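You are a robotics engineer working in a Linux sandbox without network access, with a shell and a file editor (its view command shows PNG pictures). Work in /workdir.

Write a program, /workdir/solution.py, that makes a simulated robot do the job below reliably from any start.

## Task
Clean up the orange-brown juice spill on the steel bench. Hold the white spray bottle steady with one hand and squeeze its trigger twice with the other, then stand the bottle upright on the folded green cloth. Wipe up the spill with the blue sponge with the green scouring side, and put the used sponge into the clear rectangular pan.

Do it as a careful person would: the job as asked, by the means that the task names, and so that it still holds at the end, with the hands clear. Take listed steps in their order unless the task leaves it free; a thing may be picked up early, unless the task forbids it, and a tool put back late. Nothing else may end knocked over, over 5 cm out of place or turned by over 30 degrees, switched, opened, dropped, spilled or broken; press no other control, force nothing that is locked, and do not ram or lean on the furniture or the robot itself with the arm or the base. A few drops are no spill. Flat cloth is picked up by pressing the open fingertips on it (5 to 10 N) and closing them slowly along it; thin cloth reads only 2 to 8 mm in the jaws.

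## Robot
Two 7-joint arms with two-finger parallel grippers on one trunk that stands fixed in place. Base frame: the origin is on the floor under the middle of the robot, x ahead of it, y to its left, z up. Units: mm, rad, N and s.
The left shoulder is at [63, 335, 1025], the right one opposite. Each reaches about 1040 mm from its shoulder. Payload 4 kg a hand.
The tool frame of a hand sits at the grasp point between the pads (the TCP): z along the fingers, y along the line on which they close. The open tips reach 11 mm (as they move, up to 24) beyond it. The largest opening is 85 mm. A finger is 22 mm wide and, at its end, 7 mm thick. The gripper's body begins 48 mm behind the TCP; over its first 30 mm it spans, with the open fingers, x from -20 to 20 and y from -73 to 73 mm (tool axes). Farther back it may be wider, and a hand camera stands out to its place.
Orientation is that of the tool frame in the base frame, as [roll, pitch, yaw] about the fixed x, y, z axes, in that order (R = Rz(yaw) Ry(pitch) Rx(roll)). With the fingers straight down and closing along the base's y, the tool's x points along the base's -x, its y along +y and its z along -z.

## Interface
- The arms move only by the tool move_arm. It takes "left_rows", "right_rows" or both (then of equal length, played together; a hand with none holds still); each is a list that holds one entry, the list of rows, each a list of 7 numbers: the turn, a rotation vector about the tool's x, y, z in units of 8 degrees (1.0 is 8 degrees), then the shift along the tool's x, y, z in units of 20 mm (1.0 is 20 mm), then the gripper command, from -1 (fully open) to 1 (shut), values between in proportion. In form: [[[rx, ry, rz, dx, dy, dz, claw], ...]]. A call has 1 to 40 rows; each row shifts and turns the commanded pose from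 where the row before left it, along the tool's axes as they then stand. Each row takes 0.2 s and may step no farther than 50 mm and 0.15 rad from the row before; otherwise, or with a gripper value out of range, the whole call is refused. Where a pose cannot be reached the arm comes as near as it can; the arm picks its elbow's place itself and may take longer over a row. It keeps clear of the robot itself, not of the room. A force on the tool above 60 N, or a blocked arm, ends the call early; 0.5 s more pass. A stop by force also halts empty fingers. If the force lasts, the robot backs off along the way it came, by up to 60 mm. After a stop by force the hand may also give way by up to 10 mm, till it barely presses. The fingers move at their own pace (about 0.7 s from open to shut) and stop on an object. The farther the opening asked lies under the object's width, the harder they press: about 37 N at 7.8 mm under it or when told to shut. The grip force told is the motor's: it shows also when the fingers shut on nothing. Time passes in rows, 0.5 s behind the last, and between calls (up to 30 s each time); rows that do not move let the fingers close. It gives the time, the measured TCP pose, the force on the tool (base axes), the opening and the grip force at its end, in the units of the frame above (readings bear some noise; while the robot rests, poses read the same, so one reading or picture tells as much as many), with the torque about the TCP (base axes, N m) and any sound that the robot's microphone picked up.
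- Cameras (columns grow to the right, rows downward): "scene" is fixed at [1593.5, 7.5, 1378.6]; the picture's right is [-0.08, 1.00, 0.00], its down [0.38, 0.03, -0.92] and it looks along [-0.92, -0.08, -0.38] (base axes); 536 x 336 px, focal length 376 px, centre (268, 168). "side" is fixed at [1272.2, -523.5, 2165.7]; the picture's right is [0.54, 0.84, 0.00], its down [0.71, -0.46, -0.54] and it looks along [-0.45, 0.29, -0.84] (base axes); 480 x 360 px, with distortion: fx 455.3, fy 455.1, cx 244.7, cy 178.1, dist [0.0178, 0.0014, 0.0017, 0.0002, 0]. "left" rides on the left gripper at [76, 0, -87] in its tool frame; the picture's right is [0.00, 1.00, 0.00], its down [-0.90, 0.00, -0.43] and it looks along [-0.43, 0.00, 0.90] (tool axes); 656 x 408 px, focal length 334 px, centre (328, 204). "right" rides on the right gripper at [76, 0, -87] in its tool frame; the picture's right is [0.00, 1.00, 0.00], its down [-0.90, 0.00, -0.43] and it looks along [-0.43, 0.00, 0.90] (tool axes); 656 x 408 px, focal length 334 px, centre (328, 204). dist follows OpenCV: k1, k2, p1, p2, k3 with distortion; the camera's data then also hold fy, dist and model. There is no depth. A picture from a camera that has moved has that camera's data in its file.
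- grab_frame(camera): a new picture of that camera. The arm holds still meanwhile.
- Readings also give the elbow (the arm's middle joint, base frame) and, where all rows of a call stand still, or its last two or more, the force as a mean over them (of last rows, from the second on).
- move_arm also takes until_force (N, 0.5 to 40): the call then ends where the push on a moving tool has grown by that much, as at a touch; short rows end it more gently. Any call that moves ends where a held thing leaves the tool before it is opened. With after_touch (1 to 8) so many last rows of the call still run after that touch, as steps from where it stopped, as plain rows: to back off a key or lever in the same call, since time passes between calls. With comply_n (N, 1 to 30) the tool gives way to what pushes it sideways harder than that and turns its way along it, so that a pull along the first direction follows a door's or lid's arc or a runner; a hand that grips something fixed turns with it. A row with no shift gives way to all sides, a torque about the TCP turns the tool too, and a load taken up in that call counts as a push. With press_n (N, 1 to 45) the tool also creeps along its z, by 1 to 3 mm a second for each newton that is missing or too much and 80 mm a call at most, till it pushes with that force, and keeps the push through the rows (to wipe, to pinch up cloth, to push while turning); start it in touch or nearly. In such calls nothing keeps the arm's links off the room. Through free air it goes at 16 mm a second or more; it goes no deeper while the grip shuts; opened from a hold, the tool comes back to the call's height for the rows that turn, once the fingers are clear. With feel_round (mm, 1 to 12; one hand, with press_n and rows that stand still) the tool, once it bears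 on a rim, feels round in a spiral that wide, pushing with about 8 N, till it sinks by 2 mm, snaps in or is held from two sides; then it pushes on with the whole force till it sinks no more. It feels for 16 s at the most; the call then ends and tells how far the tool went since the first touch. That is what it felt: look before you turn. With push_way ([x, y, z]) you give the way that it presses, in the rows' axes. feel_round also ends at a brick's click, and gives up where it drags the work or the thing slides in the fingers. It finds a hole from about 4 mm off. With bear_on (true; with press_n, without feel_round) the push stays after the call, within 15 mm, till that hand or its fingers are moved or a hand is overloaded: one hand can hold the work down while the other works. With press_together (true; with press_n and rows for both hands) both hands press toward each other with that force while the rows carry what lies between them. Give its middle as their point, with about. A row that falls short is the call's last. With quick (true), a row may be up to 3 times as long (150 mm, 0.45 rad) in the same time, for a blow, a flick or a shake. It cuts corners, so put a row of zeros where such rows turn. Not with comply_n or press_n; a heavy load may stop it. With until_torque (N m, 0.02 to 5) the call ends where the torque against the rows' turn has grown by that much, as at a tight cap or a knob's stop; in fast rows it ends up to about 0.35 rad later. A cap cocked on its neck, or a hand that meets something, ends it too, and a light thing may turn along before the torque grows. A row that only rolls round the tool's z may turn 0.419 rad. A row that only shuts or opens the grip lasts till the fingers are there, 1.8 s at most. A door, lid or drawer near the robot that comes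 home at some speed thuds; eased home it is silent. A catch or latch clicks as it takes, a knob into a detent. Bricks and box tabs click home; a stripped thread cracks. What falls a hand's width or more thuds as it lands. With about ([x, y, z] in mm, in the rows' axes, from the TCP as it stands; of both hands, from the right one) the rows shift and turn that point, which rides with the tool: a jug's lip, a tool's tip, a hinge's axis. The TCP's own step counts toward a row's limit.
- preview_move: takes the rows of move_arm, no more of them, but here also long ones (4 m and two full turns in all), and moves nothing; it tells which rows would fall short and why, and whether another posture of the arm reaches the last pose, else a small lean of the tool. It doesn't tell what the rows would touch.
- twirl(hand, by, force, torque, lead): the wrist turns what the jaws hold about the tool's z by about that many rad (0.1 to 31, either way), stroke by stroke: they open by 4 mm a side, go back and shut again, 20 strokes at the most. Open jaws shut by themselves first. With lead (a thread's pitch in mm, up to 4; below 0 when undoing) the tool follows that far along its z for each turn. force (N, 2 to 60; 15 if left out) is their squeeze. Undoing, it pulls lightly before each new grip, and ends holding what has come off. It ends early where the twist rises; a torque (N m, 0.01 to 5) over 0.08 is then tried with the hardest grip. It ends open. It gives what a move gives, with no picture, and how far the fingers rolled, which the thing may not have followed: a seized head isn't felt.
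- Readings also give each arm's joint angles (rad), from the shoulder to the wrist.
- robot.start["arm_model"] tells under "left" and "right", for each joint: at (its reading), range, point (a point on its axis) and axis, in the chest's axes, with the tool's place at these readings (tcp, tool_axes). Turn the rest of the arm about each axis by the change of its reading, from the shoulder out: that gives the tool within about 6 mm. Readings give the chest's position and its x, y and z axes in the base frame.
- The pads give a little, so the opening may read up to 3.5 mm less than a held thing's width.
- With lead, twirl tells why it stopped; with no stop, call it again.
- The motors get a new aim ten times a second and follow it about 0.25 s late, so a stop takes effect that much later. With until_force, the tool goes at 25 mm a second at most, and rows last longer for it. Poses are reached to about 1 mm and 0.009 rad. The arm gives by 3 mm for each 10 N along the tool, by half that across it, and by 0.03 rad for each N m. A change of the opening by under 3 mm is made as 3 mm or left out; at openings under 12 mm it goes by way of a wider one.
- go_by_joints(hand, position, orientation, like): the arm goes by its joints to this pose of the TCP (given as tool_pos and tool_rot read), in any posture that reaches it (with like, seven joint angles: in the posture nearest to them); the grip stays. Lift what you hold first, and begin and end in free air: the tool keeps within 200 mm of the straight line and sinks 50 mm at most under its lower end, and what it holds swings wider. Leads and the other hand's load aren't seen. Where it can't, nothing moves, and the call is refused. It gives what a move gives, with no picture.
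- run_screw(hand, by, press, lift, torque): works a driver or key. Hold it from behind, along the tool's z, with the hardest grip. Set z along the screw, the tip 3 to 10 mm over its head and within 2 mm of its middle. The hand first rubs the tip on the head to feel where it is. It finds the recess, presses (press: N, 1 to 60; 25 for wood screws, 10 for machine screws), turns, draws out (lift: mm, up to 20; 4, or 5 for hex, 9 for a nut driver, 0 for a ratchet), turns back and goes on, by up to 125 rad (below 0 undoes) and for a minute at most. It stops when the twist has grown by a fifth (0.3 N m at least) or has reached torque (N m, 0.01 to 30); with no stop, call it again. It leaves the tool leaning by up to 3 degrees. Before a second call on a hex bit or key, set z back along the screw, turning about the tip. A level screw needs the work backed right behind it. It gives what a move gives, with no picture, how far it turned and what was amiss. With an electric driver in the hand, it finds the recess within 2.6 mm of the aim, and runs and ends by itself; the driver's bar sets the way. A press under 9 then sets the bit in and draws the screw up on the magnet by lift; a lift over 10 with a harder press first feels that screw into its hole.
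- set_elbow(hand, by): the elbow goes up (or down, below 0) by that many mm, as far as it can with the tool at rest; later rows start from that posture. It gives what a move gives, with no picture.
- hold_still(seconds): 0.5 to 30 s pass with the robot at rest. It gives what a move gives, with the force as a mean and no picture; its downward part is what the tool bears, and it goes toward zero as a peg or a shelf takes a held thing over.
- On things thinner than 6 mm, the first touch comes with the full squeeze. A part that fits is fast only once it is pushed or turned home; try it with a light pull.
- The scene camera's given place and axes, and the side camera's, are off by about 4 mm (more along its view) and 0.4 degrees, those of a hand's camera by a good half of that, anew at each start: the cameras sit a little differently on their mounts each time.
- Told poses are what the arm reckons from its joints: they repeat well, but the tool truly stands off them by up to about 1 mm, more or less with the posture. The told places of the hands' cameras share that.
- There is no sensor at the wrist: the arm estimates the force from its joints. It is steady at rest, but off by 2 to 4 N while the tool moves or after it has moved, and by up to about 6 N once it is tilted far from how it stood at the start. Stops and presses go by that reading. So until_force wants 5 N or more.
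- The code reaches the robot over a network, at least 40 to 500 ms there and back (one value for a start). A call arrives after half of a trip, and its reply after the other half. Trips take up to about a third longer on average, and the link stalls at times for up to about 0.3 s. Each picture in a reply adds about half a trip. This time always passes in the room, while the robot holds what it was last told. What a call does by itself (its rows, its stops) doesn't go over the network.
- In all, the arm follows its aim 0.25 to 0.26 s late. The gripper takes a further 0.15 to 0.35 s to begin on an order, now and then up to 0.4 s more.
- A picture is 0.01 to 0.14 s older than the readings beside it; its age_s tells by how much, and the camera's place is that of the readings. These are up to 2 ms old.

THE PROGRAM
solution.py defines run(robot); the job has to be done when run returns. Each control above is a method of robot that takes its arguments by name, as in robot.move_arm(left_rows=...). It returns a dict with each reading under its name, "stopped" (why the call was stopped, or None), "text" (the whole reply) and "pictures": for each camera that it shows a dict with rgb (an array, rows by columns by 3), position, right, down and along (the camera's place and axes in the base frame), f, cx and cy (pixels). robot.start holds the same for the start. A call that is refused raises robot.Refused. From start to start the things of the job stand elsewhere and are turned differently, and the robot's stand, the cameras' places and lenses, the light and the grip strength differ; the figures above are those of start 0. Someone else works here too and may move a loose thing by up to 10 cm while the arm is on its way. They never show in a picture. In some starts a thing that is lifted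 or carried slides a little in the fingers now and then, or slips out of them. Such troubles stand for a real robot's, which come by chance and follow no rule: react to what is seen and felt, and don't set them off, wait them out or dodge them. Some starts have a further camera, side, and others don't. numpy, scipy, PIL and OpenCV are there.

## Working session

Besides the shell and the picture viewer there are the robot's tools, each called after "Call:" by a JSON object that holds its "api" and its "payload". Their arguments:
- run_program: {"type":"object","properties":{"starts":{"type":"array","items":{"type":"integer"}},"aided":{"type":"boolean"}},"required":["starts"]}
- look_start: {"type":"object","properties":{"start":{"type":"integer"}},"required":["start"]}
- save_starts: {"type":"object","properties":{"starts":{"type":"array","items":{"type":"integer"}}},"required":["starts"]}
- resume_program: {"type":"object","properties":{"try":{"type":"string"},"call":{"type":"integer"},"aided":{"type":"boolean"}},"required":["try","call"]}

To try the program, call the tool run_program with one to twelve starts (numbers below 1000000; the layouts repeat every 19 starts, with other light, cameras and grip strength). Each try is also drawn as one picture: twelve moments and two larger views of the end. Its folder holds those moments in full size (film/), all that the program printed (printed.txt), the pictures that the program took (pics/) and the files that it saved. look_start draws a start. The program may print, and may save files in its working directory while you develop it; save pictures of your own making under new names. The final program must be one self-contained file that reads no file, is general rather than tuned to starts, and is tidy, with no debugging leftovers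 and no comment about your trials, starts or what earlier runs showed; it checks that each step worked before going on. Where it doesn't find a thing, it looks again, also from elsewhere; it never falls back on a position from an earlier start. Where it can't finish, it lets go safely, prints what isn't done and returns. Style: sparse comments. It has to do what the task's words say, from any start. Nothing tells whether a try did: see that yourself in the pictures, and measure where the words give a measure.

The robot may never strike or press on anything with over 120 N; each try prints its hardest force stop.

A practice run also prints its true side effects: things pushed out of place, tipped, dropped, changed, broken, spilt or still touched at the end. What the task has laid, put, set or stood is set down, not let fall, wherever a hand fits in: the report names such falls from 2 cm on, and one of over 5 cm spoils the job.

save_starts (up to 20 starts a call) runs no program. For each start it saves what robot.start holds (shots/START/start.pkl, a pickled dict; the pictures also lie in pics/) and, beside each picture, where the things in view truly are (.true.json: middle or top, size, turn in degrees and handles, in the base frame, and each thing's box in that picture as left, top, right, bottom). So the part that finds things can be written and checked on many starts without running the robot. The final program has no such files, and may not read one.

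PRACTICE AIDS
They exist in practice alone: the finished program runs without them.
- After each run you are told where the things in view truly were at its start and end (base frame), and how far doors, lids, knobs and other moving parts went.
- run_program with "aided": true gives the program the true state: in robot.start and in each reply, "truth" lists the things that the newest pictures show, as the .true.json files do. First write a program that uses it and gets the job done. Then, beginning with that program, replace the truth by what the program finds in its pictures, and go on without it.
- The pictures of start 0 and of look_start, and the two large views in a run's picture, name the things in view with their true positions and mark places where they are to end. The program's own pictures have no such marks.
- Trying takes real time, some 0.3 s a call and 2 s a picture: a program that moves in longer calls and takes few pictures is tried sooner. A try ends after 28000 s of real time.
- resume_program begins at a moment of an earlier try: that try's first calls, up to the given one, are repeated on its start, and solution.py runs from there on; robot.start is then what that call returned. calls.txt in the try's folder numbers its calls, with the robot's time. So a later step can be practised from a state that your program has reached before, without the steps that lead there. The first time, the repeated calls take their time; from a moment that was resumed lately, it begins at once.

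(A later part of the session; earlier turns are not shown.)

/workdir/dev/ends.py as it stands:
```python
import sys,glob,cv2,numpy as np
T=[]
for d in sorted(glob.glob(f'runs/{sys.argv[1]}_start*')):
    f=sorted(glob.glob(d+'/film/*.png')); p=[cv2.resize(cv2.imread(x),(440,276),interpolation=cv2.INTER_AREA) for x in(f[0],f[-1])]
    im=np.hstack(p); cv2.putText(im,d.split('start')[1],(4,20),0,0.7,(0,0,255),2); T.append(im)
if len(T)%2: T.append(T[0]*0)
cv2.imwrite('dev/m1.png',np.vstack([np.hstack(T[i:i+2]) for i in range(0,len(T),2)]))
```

View /workdir/dev/m1.png

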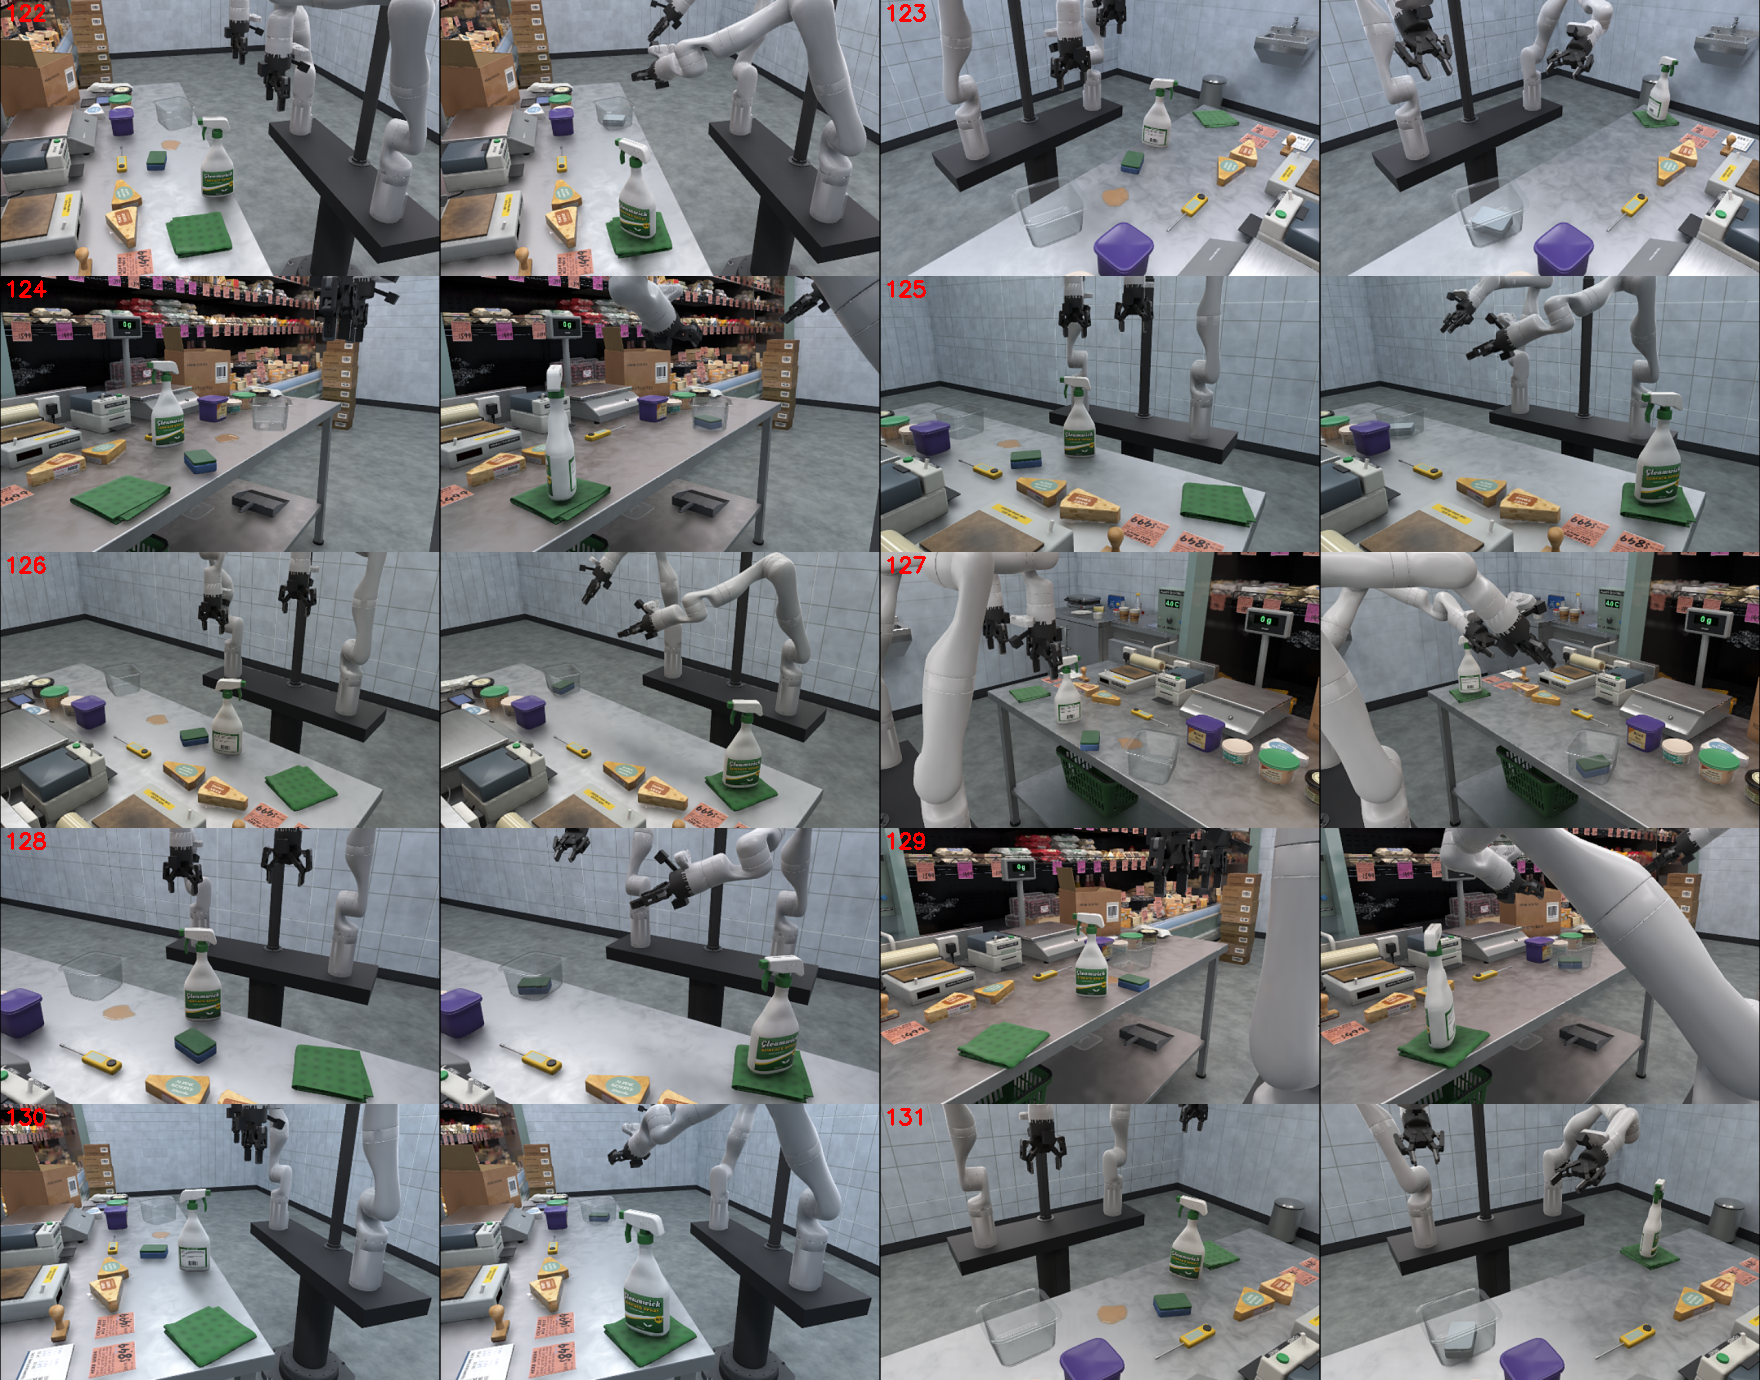

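View /workdir/runs/052_start124/film.png

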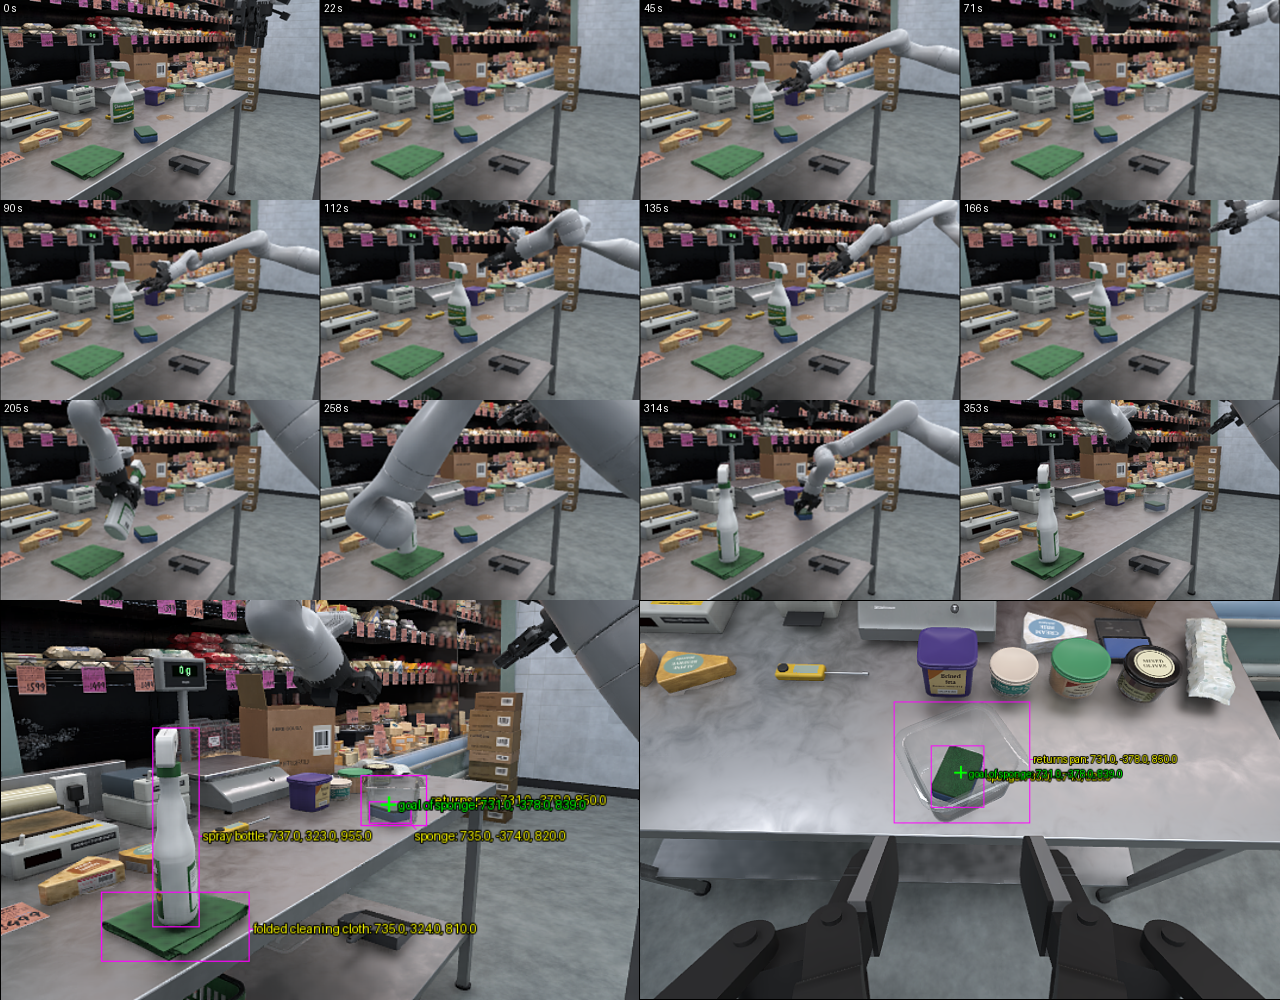

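Call:
{"api": "run_program", "payload": {"starts": [132,133,134,135,136,137,138,139,140]}}

```text
start 132: the program ran to its end; ended at 243 s after 117 calls; force stops 0; side effects: none; picture: runs/053_start132/film.png
truly, at the start (base frame, mm): spray bottle middle [702.0, 44.0, 935.0], turned 71.0 degrees; spray bottle trigger middle [690.0, 9.0, 1025.0], turned to -0.0 degrees (shut 0.0, open 20.0); folded cleaning cloth middle [673.0, 318.0, 810.0], turned -112.0 degrees; sponge middle [711.0, -89.0, 816.0]; returns pan middle [718.0, -555.0, 850.0], turned 148.0 degrees
truly, at the end (base frame, mm): spray bottle middle [673.0, 314.0, 955.0], turned 120.0 degrees; spray bottle trigger middle [692.0, 283.0, 1045.0], turned to -0.0 degrees (shut 0.0, open 20.0); folded cleaning cloth middle [673.0, 318.0, 810.0], turned -112.0 degrees; sponge middle [718.0, -553.0, 820.0]; returns pan middle [717.0, -554.0, 850.0], turned 149.0 degrees; tub lid middle [925.0, -400.0, 885.0], turned -90.0 degrees; probe thermometer middle [935.0, -136.0, 809.0], turned -90.0 degrees
truly, parts that move: spray bottle trigger turns from 0 (shut) to 20 (open) degrees: -0 at the start, -0 to 20 on the way, -0 at the end; thermometer button slides from 0 (shut) to 3 (open) mm: -0 at the start, -0 to -0 on the way, -0 at the end; printer switch turns from -22 (shut) to 22 (open) degrees: -22 at the start, -22 to -22 on the way, -22 at the end; sealer switch turns from -22 (shut) to 22 (open) degrees: -22 at the start, -22 to -22 on the way, -22 at the end; print button slides from 0 (shut) to 3 (open) mm: -0 at the start, -0 to -0 on the way, -0 at the end; deli scale tare button slides from 0 (shut) to 2 (open) mm: -0 at the start, -0 to -0 on the way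, -0 at the end
The job is done.

start 133: the program ran to its end; ended at 241 s after 99 calls; force stops 0; side effects: none; picture: runs/053_start133/film.png
truly, at the start (base frame, mm): spray bottle middle [619.0, 17.0, 935.0], turned 74.0 degrees; spray bottle trigger middle [609.0, -18.0, 1025.0], turned to -0.0 degrees (shut 0.0, open 20.0); folded cleaning cloth middle [713.0, 416.0, 810.0], turned -141.0 degrees; sponge middle [662.0, 171.0, 816.0]; returns pan middle [672.0, -497.0, 850.0], turned -33.0 degrees
truly, at the end (base frame, mm): spray bottle middle [715.0, 410.0, 955.0], turned 135.0 degrees; spray bottle trigger middle [741.0, 384.0, 1045.0], turned to -0.0 degrees (shut 0.0, open 20.0); folded cleaning cloth middle [713.0, 416.0, 810.0], turned -141.0 degrees; sponge middle [675.0, -498.0, 820.0]; returns pan middle [672.0, -497.0, 850.0], turned -33.0 degrees
truly, parts that move: spray bottle trigger turns from 0 (shut) to 20 (open) degrees: -0 at the start, -0 to 20 on the way, -0 at the end; thermometer button slides from 0 (shut) to 3 (open) mm: -0 at the start, -0 to -0 on the way, -0 at the end; printer switch turns from -22 (shut) to 22 (open) degrees: -22 at the start, -22 to -22 on the way, -22 at the end; sealer switch turns from -22 (shut) to 22 (open) degrees: -22 at the start, -22 to -22 on the way, -22 at the end; deli scale tare button slides from 0 (shut) to 2 (open) mm: -0 at the start, -0 to -0 on the way, -0 at the end; print button slides from 0 (shut) to 3 (open) mm: -0 at the start, -0 to -0 on the way, -0 at the end
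The job is done.

start 134: the program ran to its end; ended at 212 s after 97 calls; force stops 0; side effects: none; picture: runs/053_start134/film.png
truly, at the start (base frame, mm): spray bottle middle [676.0, 152.0, 935.0], turned 92.0 degrees; spray bottle trigger middle [678.0, 116.0, 1025.0], turned to -0.0 degrees (shut 0.0, open 20.0); folded cleaning cloth middle [772.0, 398.0, 810.0], turned 176.0 degrees; sponge middle [659.0, -231.0, 816.0]; returns pan middle [749.0, -454.0, 850.0], turned -111.0 degrees
truly, at the end (base frame, mm): spray bottle middle [775.0, 389.0, 955.0], turned 136.0 degrees; spray bottle trigger middle [801.0, 363.0, 1045.0], turned to -0.0 degrees (shut 0.0, open 20.0); folded cleaning cloth middle [772.0, 398.0, 810.0], turned 176.0 degrees; sponge middle [748.0, -453.0, 820.0]; returns pan middle [747.0, -453.0, 850.0], turned -111.0 degrees; thermometer button middle [985.0, -57.0, 819.0], slid to -0.0 (shut 0.0, open 3.0)
truly, parts that move: spray bottle trigger turns from 0 (shut) to 20 (open) degrees: -0 at the start, -0 to 20 on the way, -0 at the end; thermometer button slides from 0 (shut) to 3 (open) mm: -0 at the start, -0 to -0 on the way, -0 at the end; sealer switch turns from -22 (shut) to 22 (open) degrees: -22 at the start, -22 to -22 on the way, -22 at the end; deli scale tare button slides from 0 (shut) to 2 (open) mm: -0 at the start, -0 to -0 on the way, -0 at the end; print button slides from 0 (shut) to 3 (open) mm: -0 at the start, -0 to -0 on the way, -0 at the end; printer switch turns from -22 (shut) to 22 (open) degrees: -22 at the start, -22 to -22 on the way, -22 at the end
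The job is done.

start 135: the program ran to its end; ended at 343 s after 144 calls; force stops 0; side effects: none; picture: runs/053_start135/film.png
truly, at the start (base frame, mm): spray bottle middle [650.0, -54.0, 935.0], turned -115.0 degrees; spray bottle trigger middle [666.0, -21.0, 1025.0], turned to -0.0 degrees (shut 0.0, open 20.0); folded cleaning cloth middle [680.0, 477.0, 810.0], turned 105.0 degrees; sponge middle [834.0, -35.0, 816.0]; returns pan middle [763.0, -458.0, 850.0], turned -180.0 degrees
truly, at the end (base frame, mm): spray bottle middle [680.0, 477.0, 955.0], turned 150.0 degrees; spray bottle trigger middle [712.0, 458.0, 1045.0], turned to -0.0 degrees (shut 0.0, open 20.0); folded cleaning cloth middle [680.0, 477.0, 810.0], turned 105.0 degrees; sponge middle [763.0, -459.0, 820.0]; returns pan middle [763.0, -458.0, 850.0], turned -180.0 degrees; thermometer button middle [935.0, -57.0, 819.0], slid to -0.0 (shut 0.0, open 3.0); probe thermometer middle [935.0, -136.0, 809.0], turned -90.0 degrees
truly, parts that move: spray bottle trigger turns from 0 (shut) to 20 (open) degrees: -0 at the start, -0 to 20 on the way, -0 at the end; thermometer button slides from 0 (shut) to 3 (open) mm: -0 at the start, -0 to -0 on the way, -0 at the end; printer switch turns from -22 (shut) to 22 (open) degrees: -22 at the start, -22 to -22 on the way, -22 at the end; sealer switch turns from -22 (shut) to 22 (open) degrees: -22 at the start, -22 to -22 on the way, -22 at the end; print button slides from 0 (shut) to 3 (open) mm: -0 at the start, -0 to -0 on the way, -0 at the end; printer lid turns from 0 (shut) to 80 (open) degrees: -0 at the start, -0 to -0 on the way, -0 at the end; deli scale tare button slides from 0 (shut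) to 2 (open) mm: -0 at the start, -0 to -0 on the way, -0 at the end
The job is done.

start 136: the program ran to its end; ended at 266 s after 124 calls; force stops 0; side effects: none; picture: runs/053_start136/film.png
truly, at the start (base frame, mm): spray bottle middle [650.0, 229.0, 935.0], turned -175.0 degrees; spray bottle trigger middle [686.0, 233.0, 1025.0], turned to -0.0 degrees (shut 0.0, open 20.0); folded cleaning cloth middle [671.0, 434.0, 810.0], turned -165.0 degrees; sponge middle [704.0, 71.0, 816.0]; returns pan middle [749.0, -336.0, 850.0], turned -88.0 degrees
truly, at the end (base frame, mm): spray bottle middle [675.0, 431.0, 955.0], turned 134.0 degrees; spray bottle trigger middle [701.0, 405.0, 1045.0], turned to -0.0 degrees (shut 0.0, open 20.0); folded cleaning cloth middle [671.0, 434.0, 810.0], turned -165.0 degrees; sponge middle [752.0, -339.0, 820.0]; returns pan middle [748.0, -336.0, 850.0], turned -88.0 degrees; thermometer button middle [935.0, 43.0, 819.0], slid to -0.0 (shut 0.0, open 3.0); probe thermometer middle [935.0, -36.0, 809.0], turned -90.0 degrees
truly, parts that move: spray bottle trigger turns from 0 (shut) to 20 (open) degrees: -0 at the start, -0 to 20 on the way, -0 at the end; thermometer button slides from 0 (shut) to 3 (open) mm: -0 at the start, -0 to -0 on the way, -0 at the end; printer switch turns from -22 (shut) to 22 (open) degrees: -22 at the start, -22 to -22 on the way, -22 at the end; sealer switch turns from -22 (shut) to 22 (open) degrees: -22 at the start, -22 to -22 on the way, -22 at the end; print button slides from 0 (shut) to 3 (open) mm: -0 at the start, -0 to -0 on the way, -0 at the end; deli scale tare button slides from 0 (shut) to 2 (open) mm: -0 at the start, -0 to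 -0 on the way, -0 at the end
The job is done.

start 137: the program ran to its end; ended at 342 s after 150 calls; force stops 0; side effects: none; picture: runs/053_start137/film.png
truly, at the start (base frame, mm): spray bottle middle [628.0, -21.0, 935.0], turned -60.0 degrees; spray bottle trigger middle [609.0, 11.0, 1025.0], turned to -0.0 degrees (shut 0.0, open 20.0); folded cleaning cloth middle [693.0, 552.0, 810.0], turned 119.0 degrees; sponge middle [794.0, 29.0, 816.0]; returns pan middle [702.0, -556.0, 850.0], turned -165.0 degrees
truly, at the end (base frame, mm): spray bottle middle [693.0, 549.0, 955.0], turned 150.0 degrees; spray bottle trigger middle [725.0, 531.0, 1045.0], turned to -0.0 degrees (shut 0.0, open 20.0); folded cleaning cloth middle [693.0, 552.0, 810.0], turned 119.0 degrees; sponge middle [704.0, -558.0, 820.0]; returns pan middle [702.0, -556.0, 850.0], turned -165.0 degrees; tub lid middle [925.0, -350.0, 885.0], turned -90.0 degrees; expired brined feta tub middle [925.0, -350.0, 843.0], turned -90.0 degrees
truly, parts that move: spray bottle trigger turns from 0 (shut) to 20 (open) degrees: -0 at the start, -0 to 20 on the way, -0 at the end; thermometer button slides from 0 (shut) to 3 (open) mm: -0 at the start, -0 to -0 on the way, -0 at the end; printer switch turns from -22 (shut) to 22 (open) degrees: -22 at the start, -22 to -22 on the way, -22 at the end; sealer switch turns from -22 (shut) to 22 (open) degrees: -22 at the start, -22 to -22 on the way, -22 at the end; print button slides from 0 (shut) to 3 (open) mm: -0 at the start, -0 to -0 on the way, -0 at the end; printer lid turns from 0 (shut) to 80 (open) degrees: -0 at the start, -0 to -0 on the way, -0 at the end; deli scale tare button slides from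 0 (shut) to 2 (open) mm: -0 at the start, -0 to -0 on the way, -0 at the end
The job is done.

start 138: the program ran to its end; ended at 407 s after 171 calls; force stops 0; side effects: none; picture: runs/053_start138/film.png
truly, at the start (base frame, mm): spray bottle middle [732.0, 436.0, 935.0], turned -52.0 degrees; spray bottle trigger middle [709.0, 465.0, 1025.0], turned to -0.0 degrees (shut 0.0, open 20.0); folded cleaning cloth middle [687.0, 639.0, 810.0], turned 80.0 degrees; sponge middle [654.0, 169.0, 816.0]; returns pan middle [685.0, -480.0, 850.0], turned 36.0 degrees
truly, at the end (base frame, mm): spray bottle middle [689.0, 639.0, 955.0], turned 150.0 degrees; spray bottle trigger middle [720.0, 620.0, 1045.0], turned to -0.0 degrees (shut 0.0, open 20.0); folded cleaning cloth middle [687.0, 639.0, 810.0], turned 80.0 degrees; sponge middle [690.0, -483.0, 820.0]; returns pan middle [685.0, -480.0, 850.0], turned 36.0 degrees; tub lid middle [925.0, -300.0, 885.0], turned -90.0 degrees
truly, parts that move: spray bottle trigger turns from 0 (shut) to 20 (open) degrees: -0 at the start, -0 to 20 on the way, -0 at the end; sealer switch turns from -22 (shut) to 22 (open) degrees: -22 at the start, -22 to -22 on the way, -22 at the end; thermometer button slides from 0 (shut) to 3 (open) mm: -0 at the start, -0 to -0 on the way, -0 at the end; printer switch turns from -22 (shut) to 22 (open) degrees: -22 at the start, -22 to -22 on the way, -22 at the end; print button slides from 0 (shut) to 3 (open) mm: -0 at the start, -0 to -0 on the way, -0 at the end; deli scale tare button slides from 0 (shut) to 2 (open) mm: -0 at the start, -0 to -0 on the way, -0 at the end
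Trouble: the bottle is not in the hand.
The job is done.

start 139: the program ran to its end; ended at 303 s after 131 calls; force stops 0; side effects: none; picture: runs/053_start139/film.png
truly, at the start (base frame, mm): spray bottle middle [656.0, 220.0, 935.0], turned -30.0 degrees; spray bottle trigger middle [624.0, 239.0, 1025.0], turned to -0.0 degrees (shut 0.0, open 20.0); folded cleaning cloth middle [725.0, 437.0, 810.0], turned 101.0 degrees; sponge middle [720.0, -81.0, 816.0]; returns pan middle [743.0, -568.0, 850.0], turned -72.0 degrees
truly, at the end (base frame, mm): spray bottle middle [725.0, 435.0, 955.0], turned 133.0 degrees; spray bottle trigger middle [750.0, 408.0, 1045.0], turned to -0.0 degrees (shut 0.0, open 20.0); folded cleaning cloth middle [725.0, 437.0, 810.0], turned 101.0 degrees; sponge middle [743.0, -568.0, 820.0]; returns pan middle [743.0, -568.0, 850.0], turned -72.0 degrees; tub lid middle [925.0, -400.0, 885.0], turned -90.0 degrees; expired brined feta tub middle [925.0, -400.0, 843.0], turned -90.0 degrees; probe thermometer middle [935.0, -136.0, 809.0], turned -90.0 degrees; thermometer button middle [935.0, -57.0, 819.0], slid to -0.0 (shut 0.0, open 3.0)
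truly, parts that move: spray bottle trigger turns from 0 (shut) to 20 (open) degrees: -0 at the start, -0 to 20 on the way, -0 at the end; sealer switch turns from -22 (shut) to 22 (open) degrees: -22 at the start, -22 to -22 on the way, -22 at the end; thermometer button slides from 0 (shut) to 3 (open) mm: -0 at the start, -0 to -0 on the way, -0 at the end; printer switch turns from -22 (shut) to 22 (open) degrees: -22 at the start, -22 to -22 on the way, -22 at the end; print button slides from 0 (shut) to 3 (open) mm: -0 at the start, -0 to -0 on the way, -0 at the end; deli scale tare button slides from 0 (shut) to 2 (open) mm: -0 at the start, -0 to -0 on the way, -0 at the end
The job is done.

start 140: the program ran to its end; ended at 227 s after 115 calls; force stops 0; side effects: none; picture: runs/053_start140/film.png
truly, at the start (base frame, mm): spray bottle middle [669.0, 151.0, 935.0], turned 74.0 degrees; spray bottle trigger middle [660.0, 116.0, 1025.0], turned to -0.0 degrees (shut 0.0, open 20.0); folded cleaning cloth middle [723.0, 428.0, 810.0], turned -139.0 degrees; sponge middle [788.0, -56.0, 816.0]; returns pan middle [694.0, -447.0, 850.0], turned 177.0 degrees
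truly, at the end (base frame, mm): spray bottle middle [723.0, 420.0, 955.0], turned 135.0 degrees; spray bottle trigger middle [749.0, 394.0, 1045.0], turned to -0.0 degrees (shut 0.0, open 20.0); folded cleaning cloth middle [723.0, 428.0, 810.0], turned -139.0 degrees; sponge middle [714.0, -441.0, 838.0]; returns pan middle [694.0, -447.0, 850.0], turned 177.0 degrees
truly, parts that move: spray bottle trigger turns from 0 (shut) to 20 (open) degrees: -0 at the start, -0 to 20 on the way, -0 at the end; thermometer button slides from 0 (shut) to 3 (open) mm: -0 at the start, -0 to -0 on the way, -0 at the end; sealer switch turns from -22 (shut) to 22 (open) degrees: -22 at the start, -22 to -22 on the way, -22 at the end; printer switch turns from -22 (shut) to 22 (open) degrees: -22 at the start, -22 to -22 on the way, -22 at the end; print button slides from 0 (shut) to 3 (open) mm: -0 at the start, -0 to -0 on the way, -0 at the end; deli scale tare button slides from 0 (shut) to 2 (open) mm: -0 at the start, -0 to -0 on the way, -0 at the end
The job is done.
```

```bash
cd /workdir && python3 dev/ends.py 053; ls runs/053_start140/pics | tail -8; tail -22 runs/053_start140/calls.txt | tr '\n' ';'
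```

```text
138_left.json
138_left.png
139_right.json
139_right.png
140_left.json
140_left.png
141_right.json
141_right.png
93 192.4 s move_arm;94 193.7 s move_arm;95 194.5 s move_arm;96 196.1 s move_arm;97 198.2 s move_arm;98 198.2 s grab_frame;99 198.4 s grab_frame;100 203.7 s move_arm;101 208.0 s move_arm;102 208.1 s grab_frame;103 208.3 s grab_frame;104 210.5 s move_arm;105 217.6 s move_arm;106 218.8 s move_arm;107 220.2 s move_arm;108 221.5 s move_arm;109 223.3 s move_arm;110 225.9 s move_arm;111 225.9 s grab_frame;112 226.2 s grab_frame;113 226.9 s grab_frame;114 227.1 s grab_frame;
```

View /workdir/dev/m1.png

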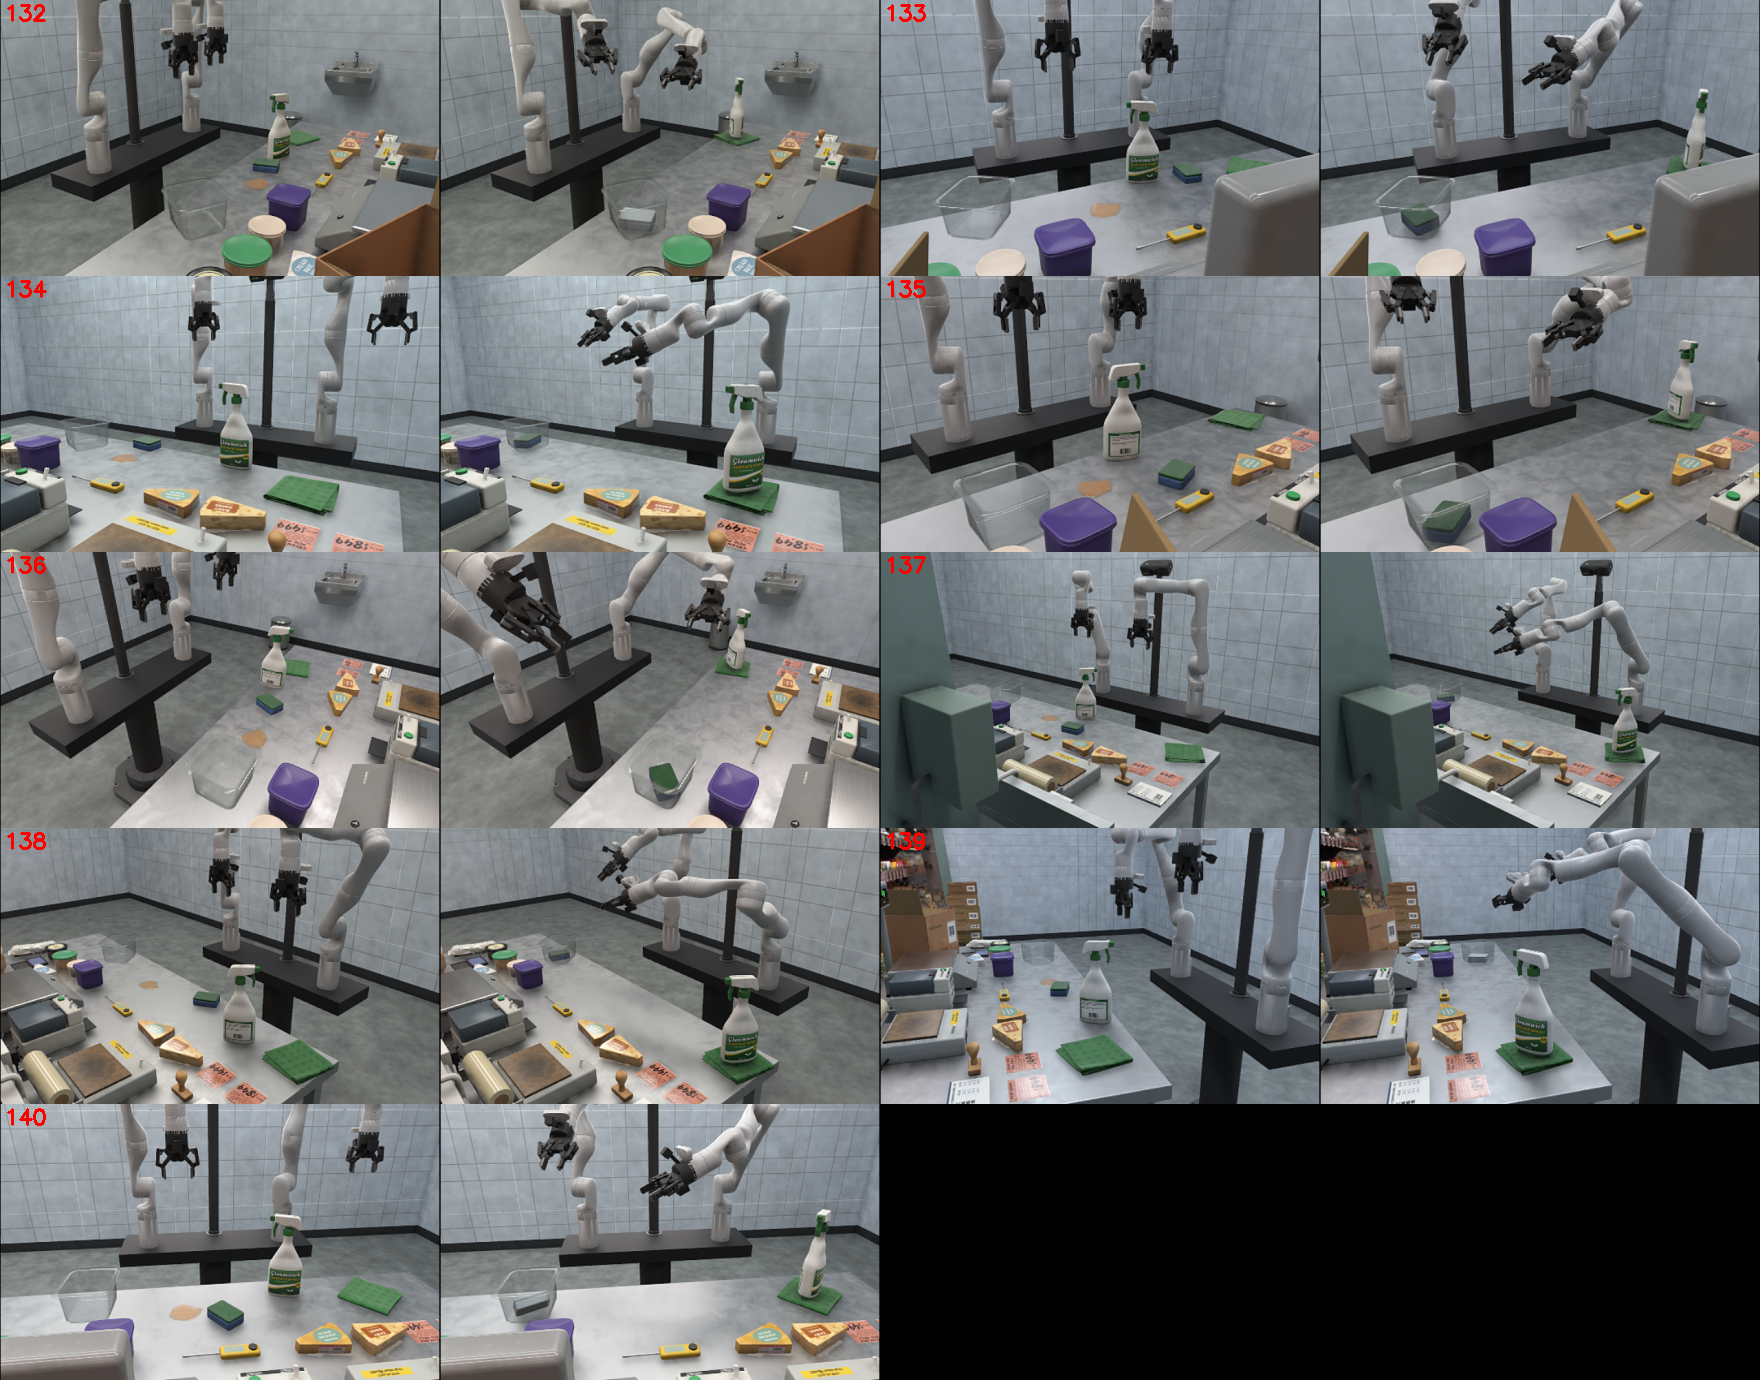

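View /workdir/runs/053_start140/film.png

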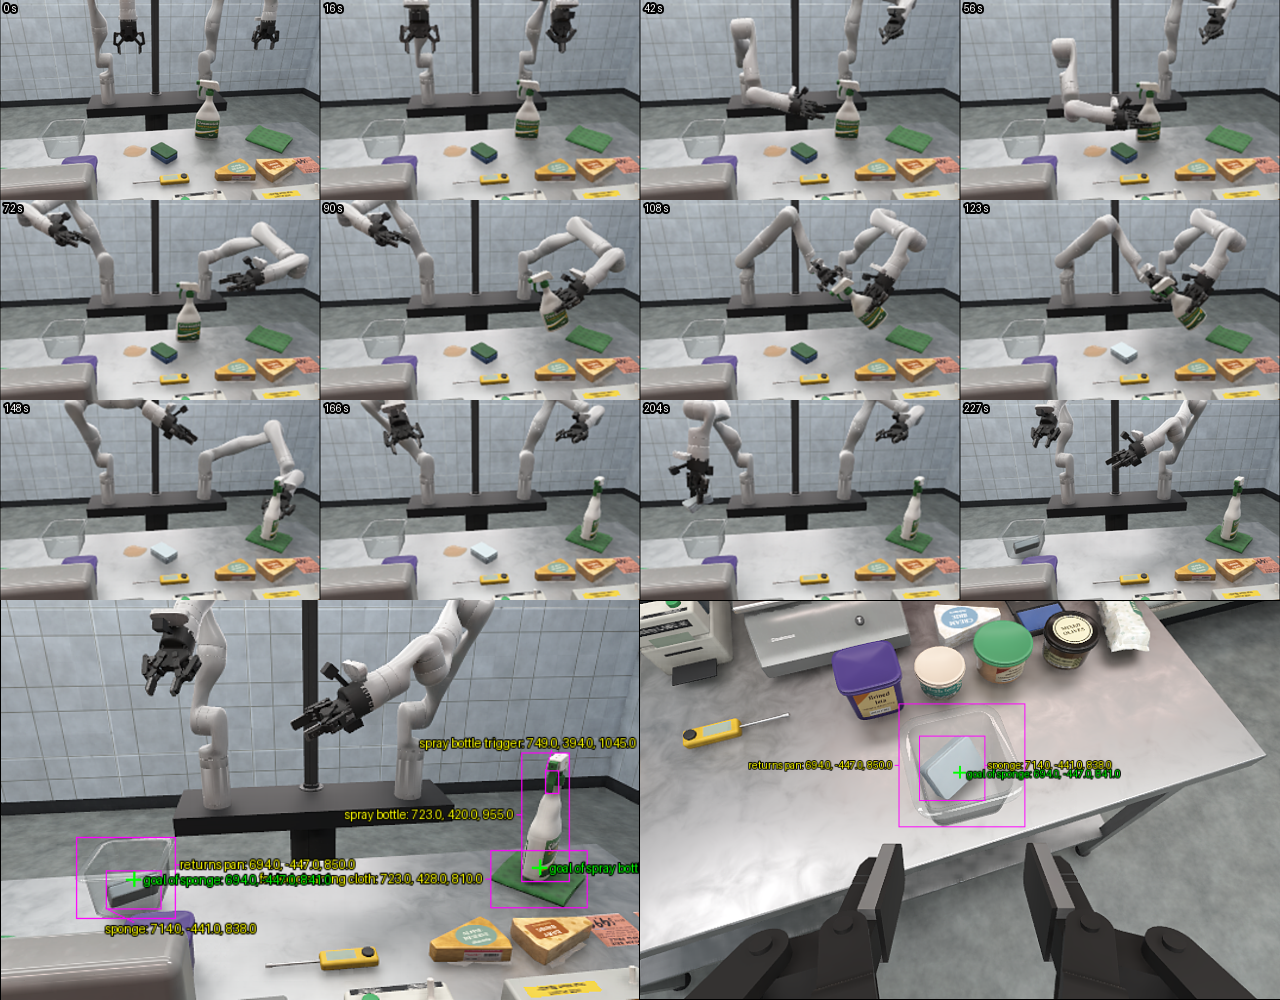

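```bash
cd /workdir && cmp solution.py /tmp/solution_052.py && echo same && python3 -m py_compile solution.py && wc -l solution.py && grep -nE "open\(|pickle|imread|imwrite|np\.save|truth|savez" solution.py; grep -n "#" solution.py | head -80; ls
```

```text
same
1812 solution.py
19:# ---------------------------------------------------------------- geometry
121:# ---------------------------------------------------------------- the things
123:# Each thing's frame lies in the middle of its underside; the bottle's x points along its nozzle.
124:SPONGE = (48, 33, 32)           # half length, half width, height
128:PAN_BANDS = [(100, (79.5, 73, 30), 10, 0.65), (1, (62.5, 55.5, 20), 8, 0.35)]      # level, outline, half width, share
182:# Edges of an open finger's pad in the tool frame, with y counted from the pad's face.
214:# ---------------------------------------------------------------- seeing
644:# ---------------------------------------------------------------- the arms
690:    MOST_LEVERAGE = 1760        # at which the shoulder still lifts the full bottle
813:        self.held = self.hold = self.width = None       # what it holds, its pose in the tool frame, its width
991:# ---------------------------------------------------------------- the job
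995:CARRY = 50                      # a carried thing's height over the bench: it clears the sponge and the cloth
996:SKIM = 6                        # drawn by its neck, the bottle tips unless the hand bears most of its weight
998:NECK = tool(0, 0, 189, 0, -3)           # tips up, so that the collar cannot slide off the fingers
999:SPONGE_GRIP, SPONGE_FREE = 48, 73       # openings
1002:# The openings to come in and to grip with, and the widths of a good hold.
1003:# Jaws told to shut all the way would shoot the bottle out if it slid.
1080:        self.body_grips = [(0, self.left, BEHIND), (3, self.left, STEEP), (4, self.right, BEHIND),      # with ranks
1083:        self.views, self.bottle_views = [], []      # of the last survey; of the bottle where it now stands
1086:    # ------------------------------------------------------------ where things are
1136:            found = [(score + 0.08 * (max(gap(pose, near)) < 10), pose)]       # in its old place it needs less proof
1161:            if "bottle" in found and lies(found["bottle"]):       # it may hide things until it stands again
1212:    # ------------------------------------------------------------ handling
1361:    # ------------------------------------------------------------ the bottle
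1561:    # ------------------------------------------------------------ the sponge
1727:    # ------------------------------------------------------------ the whole
__pycache__
build.sh
dev
pics
runs
shots
solution.py
src
src_v1
start0
```

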